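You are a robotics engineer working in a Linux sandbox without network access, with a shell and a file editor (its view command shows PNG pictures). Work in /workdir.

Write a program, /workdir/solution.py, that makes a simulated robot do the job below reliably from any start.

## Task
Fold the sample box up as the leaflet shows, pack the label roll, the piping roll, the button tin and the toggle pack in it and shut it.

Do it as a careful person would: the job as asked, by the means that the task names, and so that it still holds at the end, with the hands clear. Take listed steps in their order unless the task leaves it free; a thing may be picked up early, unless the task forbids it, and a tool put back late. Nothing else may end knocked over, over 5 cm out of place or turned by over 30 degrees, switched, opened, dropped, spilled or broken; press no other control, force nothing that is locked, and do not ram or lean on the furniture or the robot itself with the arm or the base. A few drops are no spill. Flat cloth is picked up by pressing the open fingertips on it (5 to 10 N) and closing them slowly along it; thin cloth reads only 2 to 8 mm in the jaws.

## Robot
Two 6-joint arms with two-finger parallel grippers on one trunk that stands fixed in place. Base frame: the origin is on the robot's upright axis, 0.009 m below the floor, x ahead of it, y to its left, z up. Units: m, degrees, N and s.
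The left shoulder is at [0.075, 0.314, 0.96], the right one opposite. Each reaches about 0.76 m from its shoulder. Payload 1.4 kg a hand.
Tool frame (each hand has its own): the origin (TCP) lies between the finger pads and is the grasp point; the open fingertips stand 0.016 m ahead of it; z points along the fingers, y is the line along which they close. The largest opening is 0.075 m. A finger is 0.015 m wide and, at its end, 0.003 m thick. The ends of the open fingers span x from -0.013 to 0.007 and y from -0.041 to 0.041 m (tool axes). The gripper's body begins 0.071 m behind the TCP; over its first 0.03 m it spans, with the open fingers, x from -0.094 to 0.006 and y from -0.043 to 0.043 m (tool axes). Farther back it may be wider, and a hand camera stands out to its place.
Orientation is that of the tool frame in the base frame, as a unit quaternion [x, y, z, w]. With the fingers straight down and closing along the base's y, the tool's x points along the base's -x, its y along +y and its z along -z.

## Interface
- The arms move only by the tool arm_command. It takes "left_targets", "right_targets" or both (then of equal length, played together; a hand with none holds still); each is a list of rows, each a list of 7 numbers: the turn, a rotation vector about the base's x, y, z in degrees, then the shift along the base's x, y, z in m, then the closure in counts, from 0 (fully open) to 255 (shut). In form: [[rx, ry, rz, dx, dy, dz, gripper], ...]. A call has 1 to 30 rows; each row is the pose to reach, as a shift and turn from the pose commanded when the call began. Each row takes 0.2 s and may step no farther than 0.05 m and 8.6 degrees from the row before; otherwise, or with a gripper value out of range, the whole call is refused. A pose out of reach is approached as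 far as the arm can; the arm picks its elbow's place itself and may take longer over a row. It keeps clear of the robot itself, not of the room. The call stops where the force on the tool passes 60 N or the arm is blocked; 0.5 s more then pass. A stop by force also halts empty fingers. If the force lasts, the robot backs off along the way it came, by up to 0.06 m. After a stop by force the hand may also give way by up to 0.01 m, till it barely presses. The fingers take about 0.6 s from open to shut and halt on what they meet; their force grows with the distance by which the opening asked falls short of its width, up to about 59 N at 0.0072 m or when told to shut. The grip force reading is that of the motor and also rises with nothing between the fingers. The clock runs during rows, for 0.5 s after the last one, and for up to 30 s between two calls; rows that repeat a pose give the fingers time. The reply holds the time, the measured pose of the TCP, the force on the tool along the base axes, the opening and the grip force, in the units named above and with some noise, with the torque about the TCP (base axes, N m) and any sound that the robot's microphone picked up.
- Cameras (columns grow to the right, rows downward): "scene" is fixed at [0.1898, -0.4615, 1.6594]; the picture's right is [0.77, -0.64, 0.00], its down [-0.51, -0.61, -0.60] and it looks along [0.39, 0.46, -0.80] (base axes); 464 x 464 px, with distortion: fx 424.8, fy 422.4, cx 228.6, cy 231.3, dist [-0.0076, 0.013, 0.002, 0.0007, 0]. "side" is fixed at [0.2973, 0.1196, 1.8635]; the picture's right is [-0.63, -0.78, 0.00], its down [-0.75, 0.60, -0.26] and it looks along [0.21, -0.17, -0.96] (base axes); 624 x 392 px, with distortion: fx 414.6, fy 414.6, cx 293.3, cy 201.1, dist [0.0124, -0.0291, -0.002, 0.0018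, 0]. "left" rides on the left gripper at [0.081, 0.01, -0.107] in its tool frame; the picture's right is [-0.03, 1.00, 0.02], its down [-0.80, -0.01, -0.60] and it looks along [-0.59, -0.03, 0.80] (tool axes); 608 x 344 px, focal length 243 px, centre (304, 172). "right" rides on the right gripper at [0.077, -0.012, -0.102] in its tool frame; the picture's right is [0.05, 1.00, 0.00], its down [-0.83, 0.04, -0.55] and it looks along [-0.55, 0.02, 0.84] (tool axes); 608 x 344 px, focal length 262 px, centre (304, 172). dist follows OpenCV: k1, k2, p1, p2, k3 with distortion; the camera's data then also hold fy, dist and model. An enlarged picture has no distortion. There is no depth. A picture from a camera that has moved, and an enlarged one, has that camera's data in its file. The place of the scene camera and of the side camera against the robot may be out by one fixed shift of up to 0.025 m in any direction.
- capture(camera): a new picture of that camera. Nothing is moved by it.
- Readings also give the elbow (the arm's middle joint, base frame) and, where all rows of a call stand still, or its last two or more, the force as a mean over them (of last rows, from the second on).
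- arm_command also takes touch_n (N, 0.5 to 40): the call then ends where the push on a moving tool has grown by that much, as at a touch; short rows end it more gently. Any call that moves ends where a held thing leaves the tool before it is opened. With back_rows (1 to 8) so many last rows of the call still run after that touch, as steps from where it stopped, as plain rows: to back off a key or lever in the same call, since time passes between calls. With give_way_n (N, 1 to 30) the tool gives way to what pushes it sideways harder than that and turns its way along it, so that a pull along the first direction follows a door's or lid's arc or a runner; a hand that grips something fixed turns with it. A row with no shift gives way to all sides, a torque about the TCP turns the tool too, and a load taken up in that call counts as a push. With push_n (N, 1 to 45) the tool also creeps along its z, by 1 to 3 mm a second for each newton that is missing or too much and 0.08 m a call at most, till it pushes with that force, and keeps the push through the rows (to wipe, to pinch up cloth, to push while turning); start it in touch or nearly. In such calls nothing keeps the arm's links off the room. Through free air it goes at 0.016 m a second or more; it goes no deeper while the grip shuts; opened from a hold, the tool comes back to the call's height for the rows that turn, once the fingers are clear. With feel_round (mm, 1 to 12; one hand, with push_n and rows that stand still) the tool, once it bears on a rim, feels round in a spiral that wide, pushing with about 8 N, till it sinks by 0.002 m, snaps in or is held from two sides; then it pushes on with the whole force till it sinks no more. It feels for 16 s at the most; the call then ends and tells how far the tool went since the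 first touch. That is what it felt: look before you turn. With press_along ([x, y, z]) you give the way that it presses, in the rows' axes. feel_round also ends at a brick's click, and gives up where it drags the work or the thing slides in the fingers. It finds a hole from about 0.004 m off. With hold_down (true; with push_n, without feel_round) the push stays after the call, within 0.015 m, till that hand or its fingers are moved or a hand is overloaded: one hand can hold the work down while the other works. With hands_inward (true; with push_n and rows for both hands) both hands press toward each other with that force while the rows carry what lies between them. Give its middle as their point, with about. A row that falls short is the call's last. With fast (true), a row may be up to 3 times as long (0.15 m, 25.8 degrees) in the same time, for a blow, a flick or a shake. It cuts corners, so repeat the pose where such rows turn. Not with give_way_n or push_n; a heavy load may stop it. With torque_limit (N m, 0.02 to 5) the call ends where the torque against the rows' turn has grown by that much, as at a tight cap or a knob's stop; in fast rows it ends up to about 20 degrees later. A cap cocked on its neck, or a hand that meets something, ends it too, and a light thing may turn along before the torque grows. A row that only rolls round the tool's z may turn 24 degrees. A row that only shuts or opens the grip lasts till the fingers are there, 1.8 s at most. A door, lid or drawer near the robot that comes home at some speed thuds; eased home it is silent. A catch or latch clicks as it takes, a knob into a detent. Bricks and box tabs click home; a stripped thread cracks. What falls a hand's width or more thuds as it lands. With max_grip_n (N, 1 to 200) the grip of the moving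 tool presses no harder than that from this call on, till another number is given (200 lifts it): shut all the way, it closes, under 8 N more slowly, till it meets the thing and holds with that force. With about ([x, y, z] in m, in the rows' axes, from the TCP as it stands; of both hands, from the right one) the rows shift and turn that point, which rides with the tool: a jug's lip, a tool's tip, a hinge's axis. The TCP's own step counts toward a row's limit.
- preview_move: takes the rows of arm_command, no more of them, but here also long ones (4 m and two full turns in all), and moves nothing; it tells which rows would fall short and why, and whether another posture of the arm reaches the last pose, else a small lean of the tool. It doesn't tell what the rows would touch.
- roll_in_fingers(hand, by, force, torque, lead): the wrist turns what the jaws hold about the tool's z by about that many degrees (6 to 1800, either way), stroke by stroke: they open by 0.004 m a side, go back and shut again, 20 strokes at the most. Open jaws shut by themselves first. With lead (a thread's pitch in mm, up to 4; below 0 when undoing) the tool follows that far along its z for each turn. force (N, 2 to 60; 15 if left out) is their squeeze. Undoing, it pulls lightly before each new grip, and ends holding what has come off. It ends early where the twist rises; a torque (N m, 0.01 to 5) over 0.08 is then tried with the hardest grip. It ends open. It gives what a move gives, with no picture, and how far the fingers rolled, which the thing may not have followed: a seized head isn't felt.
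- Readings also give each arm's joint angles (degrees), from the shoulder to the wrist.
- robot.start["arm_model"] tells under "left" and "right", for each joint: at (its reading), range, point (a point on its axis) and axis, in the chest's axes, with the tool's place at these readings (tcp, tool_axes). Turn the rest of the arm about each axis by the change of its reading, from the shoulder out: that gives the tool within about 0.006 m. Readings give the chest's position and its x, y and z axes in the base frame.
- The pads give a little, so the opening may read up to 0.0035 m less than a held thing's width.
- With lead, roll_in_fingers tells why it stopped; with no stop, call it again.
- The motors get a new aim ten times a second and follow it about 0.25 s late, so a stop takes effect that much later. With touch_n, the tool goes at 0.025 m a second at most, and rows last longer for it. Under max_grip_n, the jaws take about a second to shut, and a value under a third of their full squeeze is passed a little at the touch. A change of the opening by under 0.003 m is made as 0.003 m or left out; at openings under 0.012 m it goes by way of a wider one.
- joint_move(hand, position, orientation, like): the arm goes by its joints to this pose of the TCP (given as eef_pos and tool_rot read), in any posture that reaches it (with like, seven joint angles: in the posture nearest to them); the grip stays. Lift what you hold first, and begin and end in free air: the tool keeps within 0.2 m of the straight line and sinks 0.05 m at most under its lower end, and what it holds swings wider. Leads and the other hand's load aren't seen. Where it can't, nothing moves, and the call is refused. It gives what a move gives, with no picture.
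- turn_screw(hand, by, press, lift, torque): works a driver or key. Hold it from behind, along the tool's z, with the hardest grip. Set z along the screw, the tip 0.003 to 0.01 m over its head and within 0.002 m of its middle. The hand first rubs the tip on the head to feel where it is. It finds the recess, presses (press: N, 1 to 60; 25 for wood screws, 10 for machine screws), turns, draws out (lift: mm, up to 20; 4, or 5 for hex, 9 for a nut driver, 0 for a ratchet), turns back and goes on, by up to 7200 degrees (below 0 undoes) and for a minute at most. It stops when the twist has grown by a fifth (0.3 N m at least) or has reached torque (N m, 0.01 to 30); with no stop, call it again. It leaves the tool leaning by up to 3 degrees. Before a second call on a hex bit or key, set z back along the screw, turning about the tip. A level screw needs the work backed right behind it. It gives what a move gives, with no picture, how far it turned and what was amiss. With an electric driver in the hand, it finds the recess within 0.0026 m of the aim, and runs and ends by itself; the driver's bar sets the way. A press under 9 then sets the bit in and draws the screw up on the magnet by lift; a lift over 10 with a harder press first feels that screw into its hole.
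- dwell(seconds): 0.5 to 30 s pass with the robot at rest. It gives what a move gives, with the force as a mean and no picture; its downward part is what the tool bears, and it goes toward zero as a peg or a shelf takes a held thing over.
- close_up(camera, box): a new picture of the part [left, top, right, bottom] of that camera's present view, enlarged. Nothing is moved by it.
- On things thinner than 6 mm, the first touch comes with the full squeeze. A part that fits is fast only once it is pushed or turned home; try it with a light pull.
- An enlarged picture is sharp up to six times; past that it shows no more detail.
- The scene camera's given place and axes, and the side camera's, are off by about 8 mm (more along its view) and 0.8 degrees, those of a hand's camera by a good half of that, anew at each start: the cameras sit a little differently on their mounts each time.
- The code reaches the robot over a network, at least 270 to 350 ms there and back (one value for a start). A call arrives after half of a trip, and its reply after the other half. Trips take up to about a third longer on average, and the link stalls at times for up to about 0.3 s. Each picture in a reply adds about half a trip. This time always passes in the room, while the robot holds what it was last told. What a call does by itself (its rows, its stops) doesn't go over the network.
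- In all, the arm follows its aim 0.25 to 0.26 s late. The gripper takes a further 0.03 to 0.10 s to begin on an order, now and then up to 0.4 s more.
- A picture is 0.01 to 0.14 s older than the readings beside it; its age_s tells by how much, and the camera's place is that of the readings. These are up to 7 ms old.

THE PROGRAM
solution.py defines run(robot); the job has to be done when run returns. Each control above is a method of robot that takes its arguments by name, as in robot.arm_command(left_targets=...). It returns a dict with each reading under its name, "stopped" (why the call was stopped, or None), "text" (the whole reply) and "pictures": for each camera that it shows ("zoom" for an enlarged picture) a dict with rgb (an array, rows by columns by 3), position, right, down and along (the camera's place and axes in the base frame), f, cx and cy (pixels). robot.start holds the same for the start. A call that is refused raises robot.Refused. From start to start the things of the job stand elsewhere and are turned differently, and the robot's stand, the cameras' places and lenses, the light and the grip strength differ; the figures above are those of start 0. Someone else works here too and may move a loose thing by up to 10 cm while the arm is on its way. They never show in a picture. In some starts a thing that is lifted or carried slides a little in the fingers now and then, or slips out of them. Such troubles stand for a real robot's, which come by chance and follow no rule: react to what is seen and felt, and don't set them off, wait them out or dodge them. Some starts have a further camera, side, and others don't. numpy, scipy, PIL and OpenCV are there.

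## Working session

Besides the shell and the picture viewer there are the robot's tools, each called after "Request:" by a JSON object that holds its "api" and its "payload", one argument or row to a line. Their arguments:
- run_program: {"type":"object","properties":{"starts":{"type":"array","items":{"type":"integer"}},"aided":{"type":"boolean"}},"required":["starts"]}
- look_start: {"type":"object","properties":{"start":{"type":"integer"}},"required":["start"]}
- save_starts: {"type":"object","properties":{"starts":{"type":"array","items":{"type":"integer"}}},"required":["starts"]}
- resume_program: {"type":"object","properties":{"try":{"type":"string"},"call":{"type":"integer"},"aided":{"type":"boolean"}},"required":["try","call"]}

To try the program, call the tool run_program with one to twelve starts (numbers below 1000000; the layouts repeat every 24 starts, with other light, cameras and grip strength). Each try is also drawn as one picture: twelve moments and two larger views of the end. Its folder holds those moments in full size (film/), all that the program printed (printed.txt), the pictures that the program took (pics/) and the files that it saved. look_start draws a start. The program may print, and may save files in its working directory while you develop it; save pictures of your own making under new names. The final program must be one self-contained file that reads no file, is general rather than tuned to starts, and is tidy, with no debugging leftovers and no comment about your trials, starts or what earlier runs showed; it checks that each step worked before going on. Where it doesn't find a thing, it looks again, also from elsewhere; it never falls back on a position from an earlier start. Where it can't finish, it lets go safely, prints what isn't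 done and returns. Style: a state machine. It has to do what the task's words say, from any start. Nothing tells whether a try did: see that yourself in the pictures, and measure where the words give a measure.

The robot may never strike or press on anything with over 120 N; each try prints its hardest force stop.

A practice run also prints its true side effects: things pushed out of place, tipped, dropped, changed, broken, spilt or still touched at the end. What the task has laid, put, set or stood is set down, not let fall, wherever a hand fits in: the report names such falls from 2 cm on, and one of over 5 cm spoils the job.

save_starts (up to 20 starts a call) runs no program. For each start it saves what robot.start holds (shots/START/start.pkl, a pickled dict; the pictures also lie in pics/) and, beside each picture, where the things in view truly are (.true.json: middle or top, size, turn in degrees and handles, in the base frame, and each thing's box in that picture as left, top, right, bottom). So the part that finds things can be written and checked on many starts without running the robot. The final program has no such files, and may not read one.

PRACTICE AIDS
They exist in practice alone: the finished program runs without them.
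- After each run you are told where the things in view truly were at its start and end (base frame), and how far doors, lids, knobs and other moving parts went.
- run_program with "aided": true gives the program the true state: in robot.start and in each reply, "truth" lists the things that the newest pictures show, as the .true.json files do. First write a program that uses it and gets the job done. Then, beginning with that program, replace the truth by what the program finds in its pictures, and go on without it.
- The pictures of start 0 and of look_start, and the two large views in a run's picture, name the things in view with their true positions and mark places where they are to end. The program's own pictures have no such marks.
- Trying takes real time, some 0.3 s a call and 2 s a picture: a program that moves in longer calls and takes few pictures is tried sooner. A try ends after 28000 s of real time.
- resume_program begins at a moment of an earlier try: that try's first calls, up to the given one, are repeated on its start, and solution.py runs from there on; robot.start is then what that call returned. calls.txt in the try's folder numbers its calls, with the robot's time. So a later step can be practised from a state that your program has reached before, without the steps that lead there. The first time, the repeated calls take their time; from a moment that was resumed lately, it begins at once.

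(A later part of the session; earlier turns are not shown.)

```bash
cd /workdir && ls runs | tail -12 && wc -l src/*
```

```text
117_start30
117_start32
117_start34
117_start35
118_start30
118_start34
118_start48
118_start49
118_start50
118_start51
118_start52
118_start53
   200 src/a_base.py
   382 src/b_box.py
   186 src/c_things.py
   189 src/d_motion.py
   407 src/e_bench.py
   569 src/f_job.py
   110 src/z_dev.py
     0 src/z_exp.py
  2043 total
```

```bash
cd /workdir && cat src/e_bench.py
```

```text
# ----------------------------------------------------------------------------------- handling things

# Where the box is best worked on: x, y, yaw.
LID_AWAY, LID_ASLANT, LID_LEFT, LID_NEAR = vec([410, 30, -90], [400, 0, -50], [390, -50, 0], [480, 20, 50])
WORK_CENTRE, WORK_WIDTH = vec(430, 30), 660
LOOKOUTS = (300, 370, 185, 35, -12), (300, 370, 185, -35, -12), (330, 200, 230, -20, 10)
NEARBY = grid((0, 0), (150, 150), 3)
EASY, AJAR = 5, 40
LIGHT_GRIP = 7
EMPTY = 8  # the jaws hold no thing where they close further
ALIKE = 0.53  # the least likeness that tells a thing from the others


def backed(target, distance):
    return shifted(target, -distance * target.tool[:3, 2])


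def approach(grip):
    """From where, above the box's walls, the fingers come straight down to a grip."""
    return backed(grip, (apply(grip.tool, TIP)[2] - 78) / grip.tool[2, 2])


class Bench:
    """Looks at the table, and moves the box and the things to where the hands can work on them."""

    def __init__(self, robot):
        self.belief = Belief()
        self.arms = Arms(robot, self.belief)
        self.desk, self.calibrated = None, set()
        self.things, self.taken_at, self.packed = {}, {}, {}

    def view(self, hand):
        view = self.arms.view(hand)
        if hand not in self.calibrated and self.arms.gap(hand) > 70:
            if self.belief.see_fingertips(view, self.arms.gap(hand)):
                self.calibrated.add(hand)
        return view

    def view_from(self, hand, x, y, height, heading, tilt, lean=0):
        """A view from a place that is given for the left hand, and mirrored for the right one."""
        side = SIDE[hand]
        self.arms.travel(hand, way(vec(x, side * y, self.belief.table + height),
                                   attitude(side * heading, tilt, side * lean), 0 if hand in self.calibrated else WIDE))
        return self.view(hand)

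    def look_round(self):
        """Finds the box, the table's edges, the leaflet's stand and the things."""
        arms, belief, views, found = self.arms, self.belief, [], 0
        for hand in sorted(SIDE, key=lambda hand: -SIDE[hand] * arms.read(hand)[1, 3]):
            arms.park(hand)
        for hand in SIDE:
            for spot in ((290, 130, 190, -15, -8), (400, 150, 110, -30, 20, -30), (370, 80, 110, 0, 25, 25)):
                views.append(self.view_from(hand, *spot))
                found += found and belief.see_box(views[-1]) or belief.see_box(views[-1], search=True)
            for spot in ((410, 280, 170, -90, -15), (350, 200, 170, 65, -10), (270, 370, 185, 0, -12)):
                views.append(self.view_from(hand, *spot))
                found += found and belief.see_box(views[-1])
        if found < 6:
            self.belief = arms.belief = Belief()
            self.calibrated.clear()
            raise Trouble("the box is not to be seen")
        self.desk = Desk(belief, views)
        self.things = {thing: self.spot(thing, views) for thing in THINGS}

    def spot(self, thing, views):
        """Where on the whole table the views show the thing."""
        seen = sight(self.belief, views, thing, grid((430, 0), (330, 660), 3), self.on_table)
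        if seen.likeness < ALIKE:
            raise Trouble(f"the {thing} is not to be seen")
        return seen

    def seek(self, hand, thing):
        """Looks for the thing on the hand's half of the table, and then on the other half."""
        for each in (hand, OTHER[hand]):
            self.arms.park(OTHER[each], self.headroom())
            self.arms.park(each, self.headroom())
            with suppress(Trouble):
                return self.spot(thing, [self.view_from(each, *spot) for spot in LOOKOUTS])
        raise Trouble(f"the {thing} is not to be seen")

    def in_box_frame(self, places):
        return turned(places - self.belief.mean[:2], -self.belief.mean[3])

    def off_box(self, places):
        """How far places lie outside the box's walls; far, as long as it has none."""
        return outside_box(self.in_box_frame(places), (85, 70)) + 100 * (not self.raised_sides())

    def on_table(self, places):
        return np.min([self.desk.support(places), self.desk.clearance(places), self.off_box(places)], 0) > 10

    def vacant(self, places):
        """Whether places in the box have room for a thing."""
        gaps = [norm(self.in_box_frame(places) - taken, axis=-1) / 2 for taken in self.packed.values()]
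        return np.min([-self.off_box(places), *gaps], 0) > 14

    def headroom(self):
        """How high over the table the fingertips pass everything."""
        return 215 if self.belief.angle("back wall") > 10 else 90

    def look(self, hand):
        """Finds the box from where the hand is, trusting less and less that it is as it was."""
        view, belief = self.view(hand), self.belief
        belief.unsettle([flank + " side" for flank in FLANK], 4)
        if belief.see_box(view):
            return
        for shift, turn, search in ((8, 3, False), (40, 12, True)):
            belief.unsettle(FOLDS, 5)
            belief.loosen(shift, turn)
            if belief.see_box(view, search):
                return
        raise Trouble("the box is not where it was")

    def find_box(self):
        """Looks for the box from high up, with either hand."""
        self.belief.loosen(15, 6)
        self.belief.unsettle(FOLDS, 5)
        found = False
        for hand in SIDE:
            view = self.view_from(hand, 270, 160, 215, -25, -8)
            found = self.belief.see_box(view) or self.belief.see_box(view, search=True) or found
            self.arms.park(hand)
            if not found:
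                self.belief.loosen(50, 20)
        if not found:
            raise Trouble("the box is not to be seen")

    def let_go(self):
        """Puts back a thing that is held, and draws both hands off the work, as far as they are able to."""
        arms, mishaps = self.arms, (Trouble, self.arms.robot.Refused)
        for hand in SIDE:
            with suppress(*mishaps):
                arms.go({hand: [arms.here(hand)]})
        for hand in sorted(SIDE, key=lambda hand: -arms.read(hand)[2, 3]):
            with suppress(*mishaps):
                if hand in self.taken_at and arms.gap(hand) > EMPTY:
                    arms.travel(hand, raised(self.taken_at[hand], 30), 65)
                    arms.go({hand: [self.taken_at[hand]]}, step=10)
                self.taken_at.pop(hand, None)
                here = arms.here(hand)
                if self.tip(hand)[2] < 150:
                    arms.jaws(hand, min(WIDE, arms.gap(hand) + 30 * (arms.gap(hand) > 1)))
                    with suppress(Trouble):
                        arms.go({hand: [backed(here, 65)]}, step=15)
                arms.park(hand, self.headroom())

    def on_box(self, paths):
        return {hand: [framed(self.belief.box, target) for target in path] for hand, path in paths.items()}

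    def work(self, paths, **options):
        """Goes through way points that are given in the box frame."""
        self.arms.go(self.on_box(paths), **options)

    def tip(self, hand, point=TIP):
        """Where the fingertips are in the box frame."""
        return apply(inv(self.belief.box) @ self.arms.here(hand).tool, point)

    def visit(self, hand, target):
        """Takes the hand to a way point in the box frame and looks from there."""
        for _ in range(3):
            self.arms.travel(hand, framed(self.belief.box, target))
            self.look(hand)
            if norm(change_between(self.arms.here(hand).tool, self.belief.box @ target.tool)) < 25:
                return
        raise Trouble(f"the {hand} hand does not get to the box")

    def visit_alone(self, hand, target):
        self.arms.park(OTHER[hand])
        self.visit(hand, target)

    def hold(self, hand, target):
        """Pins the box down with the fingertips."""
        self.visit_alone(hand, raised(target, 70))
        self.work({hand: [raised(target, 15), target._replace(push=-3 * Z)]}, step=12)
        self.arms.go({hand: [self.arms.here(hand, target.push)]})

    def take(self, hand, fold, grip, force=25):
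        """Takes a raised panel by its faces, coming down along them."""
        self.visit(hand, approach(grip)._replace(gap=AJAR))
        self.work({hand: [grip._replace(gap=AJAR)]}, step=12)
        if not 1 < self.arms.jaws(hand, 0, force) < 7:
            self.belief.unsettle([fold], 25)
            raise Trouble(f"the {fold} is not between the fingers")

    def release(self, hand, grip):
        self.arms.jaws(hand, max(AJAR, self.arms.aim[hand].gap))
        self.visit(hand, raised(grip, 92 - apply(grip.tool, TIP)[2]))

    def ease(self, hand, target, frames=np.eye(4)):
        """The hand's room at a way point: degrees to a joint's stop, or as much for 3 mm to an obstacle.

        A hand that presses down needs the table under both fingers, and is commanded nearer to the robot's body.
        One that presses hard is steady only near its shoulder, and while its wrist is hardly twisted.
        """
        tools, press = frames @ target.tool, max(0, -target.push[2])
        corners = HAND_CORNERS @ np.swapaxes(tools[..., :3, :3], -1, -2) + tools[..., None, :3, 3]
        places = corners[..., :2]
        free = np.min([self.desk.clearance(places), norm(places - SHOULDER[hand][:2], axis=-1) - 85,
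                       outside_box(corners[..., ::2] - press * vec(1.5, 2.5), BODY) - BODY_MARGIN], (0, -1))
        if press:
            free = np.minimum(free, self.desk.support(places[..., :2, :]).min(-1))
        if press > 25:
            free = np.min([free, 75 - 1.5 * abs(joints_for(hand, tools)[..., 5]),
                           485 - norm(tools[..., :2, 3] - SHOULDER[hand][:2], axis=-1)], 0)
        return np.minimum(slack(hand, tools), free / 3)

    def ease_of(self, needs, boxes=None):
        """The least room on the way points, given in the box frame, of the left hand, the right hand and both at once."""
        boxes = self.belief.box if boxes is None else boxes
        rooms = [self.ease(hand, target, boxes) for hand in SIDE for target in needs.get(hand, ())]
        rooms += [space_between(*(boxes @ pair[hand].tool for hand in SIDE)) / 3 - 9 for pair in needs.get("both", ())]
        return np.min(rooms, 0)

    def apart(self, places, but=None):
        """How far places lie from the things on the table, but for one."""
        return np.min([np.full(places.shape[:-1], 100), *(norm(places - seen.place, axis=-1) - THING_RADIUS
                                                          for thing, seen in self.things.items() if thing != but)], 0)

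    def crowding(self, states):
        """By how much the box, at each x, y and yaw, comes too near to other things or to the table's edge."""
        outline = edge_points(panel_poses(np.eye(4), self.belief.mean[4:]), slice(None, None, 10))[:, :2]
        places = states[..., None, :2] + turned(outline, states[..., 2:])
        free = np.min([self.desk.clearance(places), places[..., 0] - 90, self.apart(places)], (0, -1))
        footing = PANELS["floor"].outline[:, :2] * (1 if len(self.packed) == len(THINGS) else 0.2)
        support = self.desk.support(states[..., None, :2] + turned(footing, states[..., 2:])).min(-1)
        return np.maximum(0, 25 - free) + np.maximum(0, 30 - support)

    def boxes_at(self, states):
        return flat_pose(states[..., 0], states[..., 1], self.belief.mean[2], states[..., 2])

    def bring(self, needs, usual):
        """Moves the box, unless the hands can reach these way points where it is. Tells whether they can."""
        def comfort(states):
            return np.minimum(self.ease_of(needs, self.boxes_at(states)), 14) - self.crowding(states) / 2

        goal = optimise(lambda states: comfort(states) - norm((states - usual) / [60, 60, 20], axis=-1),
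                        usual, vec(110, 150, 40 if self.raised_sides() else 0), 150)
        now = self.belief.mean[Belief.PLANAR]
        if comfort(now) > min(EASY, comfort(goal) - 3) and abs(wrap(now[2] - goal[2])) < 35:
            return True
        self.carry(self.route(now, goal))
        return False

    def route(self, start, goal):
        """The states through which the box gets to the goal, swerving round what is in its way."""
        parts = np.linspace(0, 1, 17)[:, None]

        def routes(swerves, end):
            return start + parts * (end - start) + swerves[..., None, :] * np.sqrt(4 * parts * (1 - parts))

        def merit(states):
            astray = np.maximum(0, norm(states[..., :2] - WORK_CENTRE, axis=-1) - 100).sum(-1)
            return -self.crowding(states).sum(-1) - (norm(np.diff(states, axis=-2), axis=-1).sum(-1) + astray) / 10

        turn = wrap(goal[2] - start[2])
        ends = [vec(*goal[:2], start[2] + by) for by in (turn - 360, turn, turn + 360) if abs(by) < 220]
        return max((routes(optimise(lambda swerves: merit(routes(swerves, end)), ZERO, vec(100, 150, 20), 30), end)
                    for end in ends), key=merit)

    def raised_sides(self):
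        return [flank for flank in FLANK if self.belief.angle(flank + " side") > 55]

    def carry(self, route):
        """Slides the box as far along the route as one grip allows: by a raised side, else by pressing on it."""
        arms, belief, boxes, sides = self.arms, self.belief, self.boxes_at(route), self.raised_sides()
        if not sides:
            grips = product(SIDE, [vec(0, y, HALF_CARD) for y in (40, 90)], range(-90, 270, 45), (-12, 0, 12, 25))
        elif belief.angle("back wall") < 10:
            grips = product(SIDE, [vec(88 * FLANK[side], 0, 22) for side in sides], (-90, 90), (-12, 0, 12, 25, 34))
        else:
            grips = product(["right"], [vec(87 * FLANK[side], -40, 28) for side in sides], [90], (0, 12, 25))
        options = []
        for hand, place, heading, tilt in grips:
            grip = way(place, attitude(heading, tilt))
            room = np.minimum(self.ease(hand, grip, boxes), self.ease(hand, raised(grip, 70), boxes) + 3)
            room = np.minimum.accumulate(np.minimum(room, self.ease(hand, approach(grip), boxes[0]) + 3))
            count = np.count_nonzero(room > EASY)
            if count > 1:
                options.append(((tilt < 30, count, room[count - 1] - abs(tilt) / 3), count, hand, grip))
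        if not options:
            raise Trouble("the box cannot be moved")
        _, count, hand, grip = max(options, key=lambda option: option[0])

        arms.park(OTHER[hand])
        if sides:
            push = -Z
            self.take(hand, "right side" if grip.tool[0, 3] > 0 else "left side", grip)
        else:
            push = 4 * unit(boxes[-1, :3, 3] - boxes[0, :3, 3]) - 8 * Z
            self.hold(hand, grip._replace(gap=WIDE, push=-8 * Z))
        belief.mean[Belief.PLANAR] = route[count - 1]
        belief.loosen(8, 4)
        for side in sides:
            belief.expect(side + " side", belief.angle(side + " side"), 2)
        arms.go({hand: [framed(box, grip)._replace(push=push) for box in boxes[1:count]]}, step=15)
        self.release(hand, grip)

    def grasp_for(self, hand, thing, liked_tilt=4):
        """The way point at which the hand best takes the thing, its tilt and its merit."""
        _, place, yaw = self.things[thing]
        straight, options = bearing(*place - SHOULDER[hand][:2]), []
        headings = yaw + vec(0, 180) if thing == "toggle pack" else straight + np.arange(-90, 91, 30)
        for heading, tilt in product(headings, range(-24, 41, 8)):
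            grasp = way(vec(*place, self.belief.table + 5), attitude(heading, tilt), WIDE)
            fingers = apply(grasp.tool, vec([-10, -42, 10], [-10, 42, 10]))[:, :2]
            room = min(self.ease(hand, grasp), 14, self.apart(fingers, thing).min())
            options.append((grasp, tilt, room - abs(tilt - liked_tilt) / 3 - abs(wrap(heading - straight)) / 40))
        return max(options, key=lambda option: option[2])

    def find(self, hand, thing):
        """Takes the hand right above the thing, wherever that has got to."""
        for _ in range(4):
            known = self.things[thing].place
            self.arms.travel(hand, backed(self.grasp_for(hand, thing)[0], 55), 55)
            seen = sight(self.belief, [self.view(hand)], thing, known + NEARBY, self.on_table, (TABLE_TOP, CARD))
            if seen.likeness > 0.35 and norm(seen.place - known) < 20:
                self.things[thing] = seen
                return
            self.things[thing] = seen if seen.likeness > ALIKE else self.seek(hand, thing)
            self.arms.park(OTHER[hand], self.headroom())
        raise Trouble(f"the {hand} hand does not get to the {thing}")

    def pick(self, hand, thing, liked_tilt=4):
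        """Takes the thing, with the fingertips just clear of the table, and gives the hand's tilt."""
        brittle = thing == "toggle pack"
        self.arms.park(OTHER[hand])
        self.find(hand, thing)
        grasp, tilt, _ = self.grasp_for(hand, thing, liked_tilt)
        self.arms.go({hand: [raised(grasp, 28), raised(grasp, 3 if brittle else -1)]}, step=10)
        if not (self.nip if brittle else self.clasp)(hand):
            raise Trouble(f"the {thing} is not between the fingers")
        self.taken_at[hand] = grasp._replace(gap=None)
        return tilt

    def clasp(self, hand):
        """Shuts the jaws lightly on a round thing, rising off the table as they do. Tells whether they hold it."""
        arms = self.arms
        arms.jaws(hand, 0, LIGHT_GRIP)
        for _ in range(3):
            arms.go({hand: [raised(arms.here(hand), 2)]})
            if arms.jaws(hand, 0, LIGHT_GRIP) < 57:
                return arms.gap(hand) > EMPTY
        return False

    def nip(self, hand):
        """Shuts the jaws on a brittle thing by tiny steps, each from a wider opening. Tells whether they hold it."""
        arms = self.arms
        for gap in np.arange(48, 32, -0.7):
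            arms.jaws(hand, gap + 4, LIGHT_GRIP)
            arms.jaws(hand, gap, LIGHT_GRIP)
            if arms.squeeze(hand) > 3:
                arms.go({hand: [raised(arms.here(hand), 1)]})
            if arms.squeeze(hand) > 3:
                return arms.gap(hand) < 49
        return False

    def check_grip(self, hand, thing):
        if self.arms.gap(hand) < EMPTY:
            place = apply(self.belief.true_pose(hand, self.arms.stopped_at[hand]), TIP)[:2]
            self.things[thing] = self.things[thing]._replace(place=place)
            raise Trouble(f"the {thing} slipped out of the fingers")

    def convey(self, hand, thing, target):
        """Carries the thing low over the table to a way point."""
        self.arms.stopped_at = {hand: self.arms.read(hand)}
        self.arms.travel(hand, target, 36, 20)
        self.check_grip(hand, thing)

    def put(self, hand, thing, path):
        """Sets the thing down at the end of the path."""
        arms = self.arms
        self.convey(hand, thing, path[0])
        arms.go({hand: [*path[1:], path[-1]._replace(push=-2 * Z)]}, step=10)
        self.check_grip(hand, thing)
        del self.taken_at[hand]
        self.things[thing] = Sighting(1, apply(path[-1].tool, TIP)[:2], bearing(*path[-1].tool[:2, 0]))
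        arms.jaws(hand, 62 if "roll" in thing else arms.gap(hand) + 11)
        arms.go({hand: [arms.here(hand), raised(arms.here(hand), 55)]}, step=15)

    def parking_merit(self, hand, thing, places, tilts):
        """How well places suit the thing: out of the box's way, on the table, apart from the rest and in reach."""
        headings = bearing(*(places - SHOULDER[hand][:2]).T)
        frames = flat_pose(*places.T, self.belief.table + 5, headings)
        room = np.min([self.ease(hand, way(ZERO, attitude(0, tilt)), frames) for tilt in tilts], 0)
        apart = self.apart(places, thing)
        return np.minimum(0, [2 * (room - 12), self.desk.support(places) - 50, (apart - 65) / 2, 520 - places[..., 0],
                              (SIDE[hand] * (places[..., 1] - WORK_CENTRE[1]) - WORK_WIDTH / 2) / 3]).sum(0)

    def put_aside(self, hand, thing):
        """Moves the thing out of the box's way, if it has to be. Tells whether it had to."""
        start, tilt = self.things[thing].place, self.grasp_for(hand, thing)[1]

        def best_place():
            return optimise(lambda places: self.parking_merit(hand, thing, places, (4, tilt))
                            - norm(places - start, axis=-1) / 50, vec(380, 400 * SIDE[hand]), vec(170, 150), 100)

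        now, then = self.parking_merit(hand, thing, vec(start, best_place()), (np.clip(tilt, -8, 16),))
        if now > then - 12:
            return False
        tilt = self.pick(hand, thing)
        place = best_place()
        target = way(vec(*place, self.belief.table + 5), attitude(bearing(*place - SHOULDER[hand][:2]), tilt))
        self.put(hand, thing, [raised(target, 30), target])
        seen = sight(self.belief, [self.view(hand)], thing, place + NEARBY)
        self.things[thing] = seen if seen.likeness > 0.35 else self.seek(hand, thing)
        return True
```

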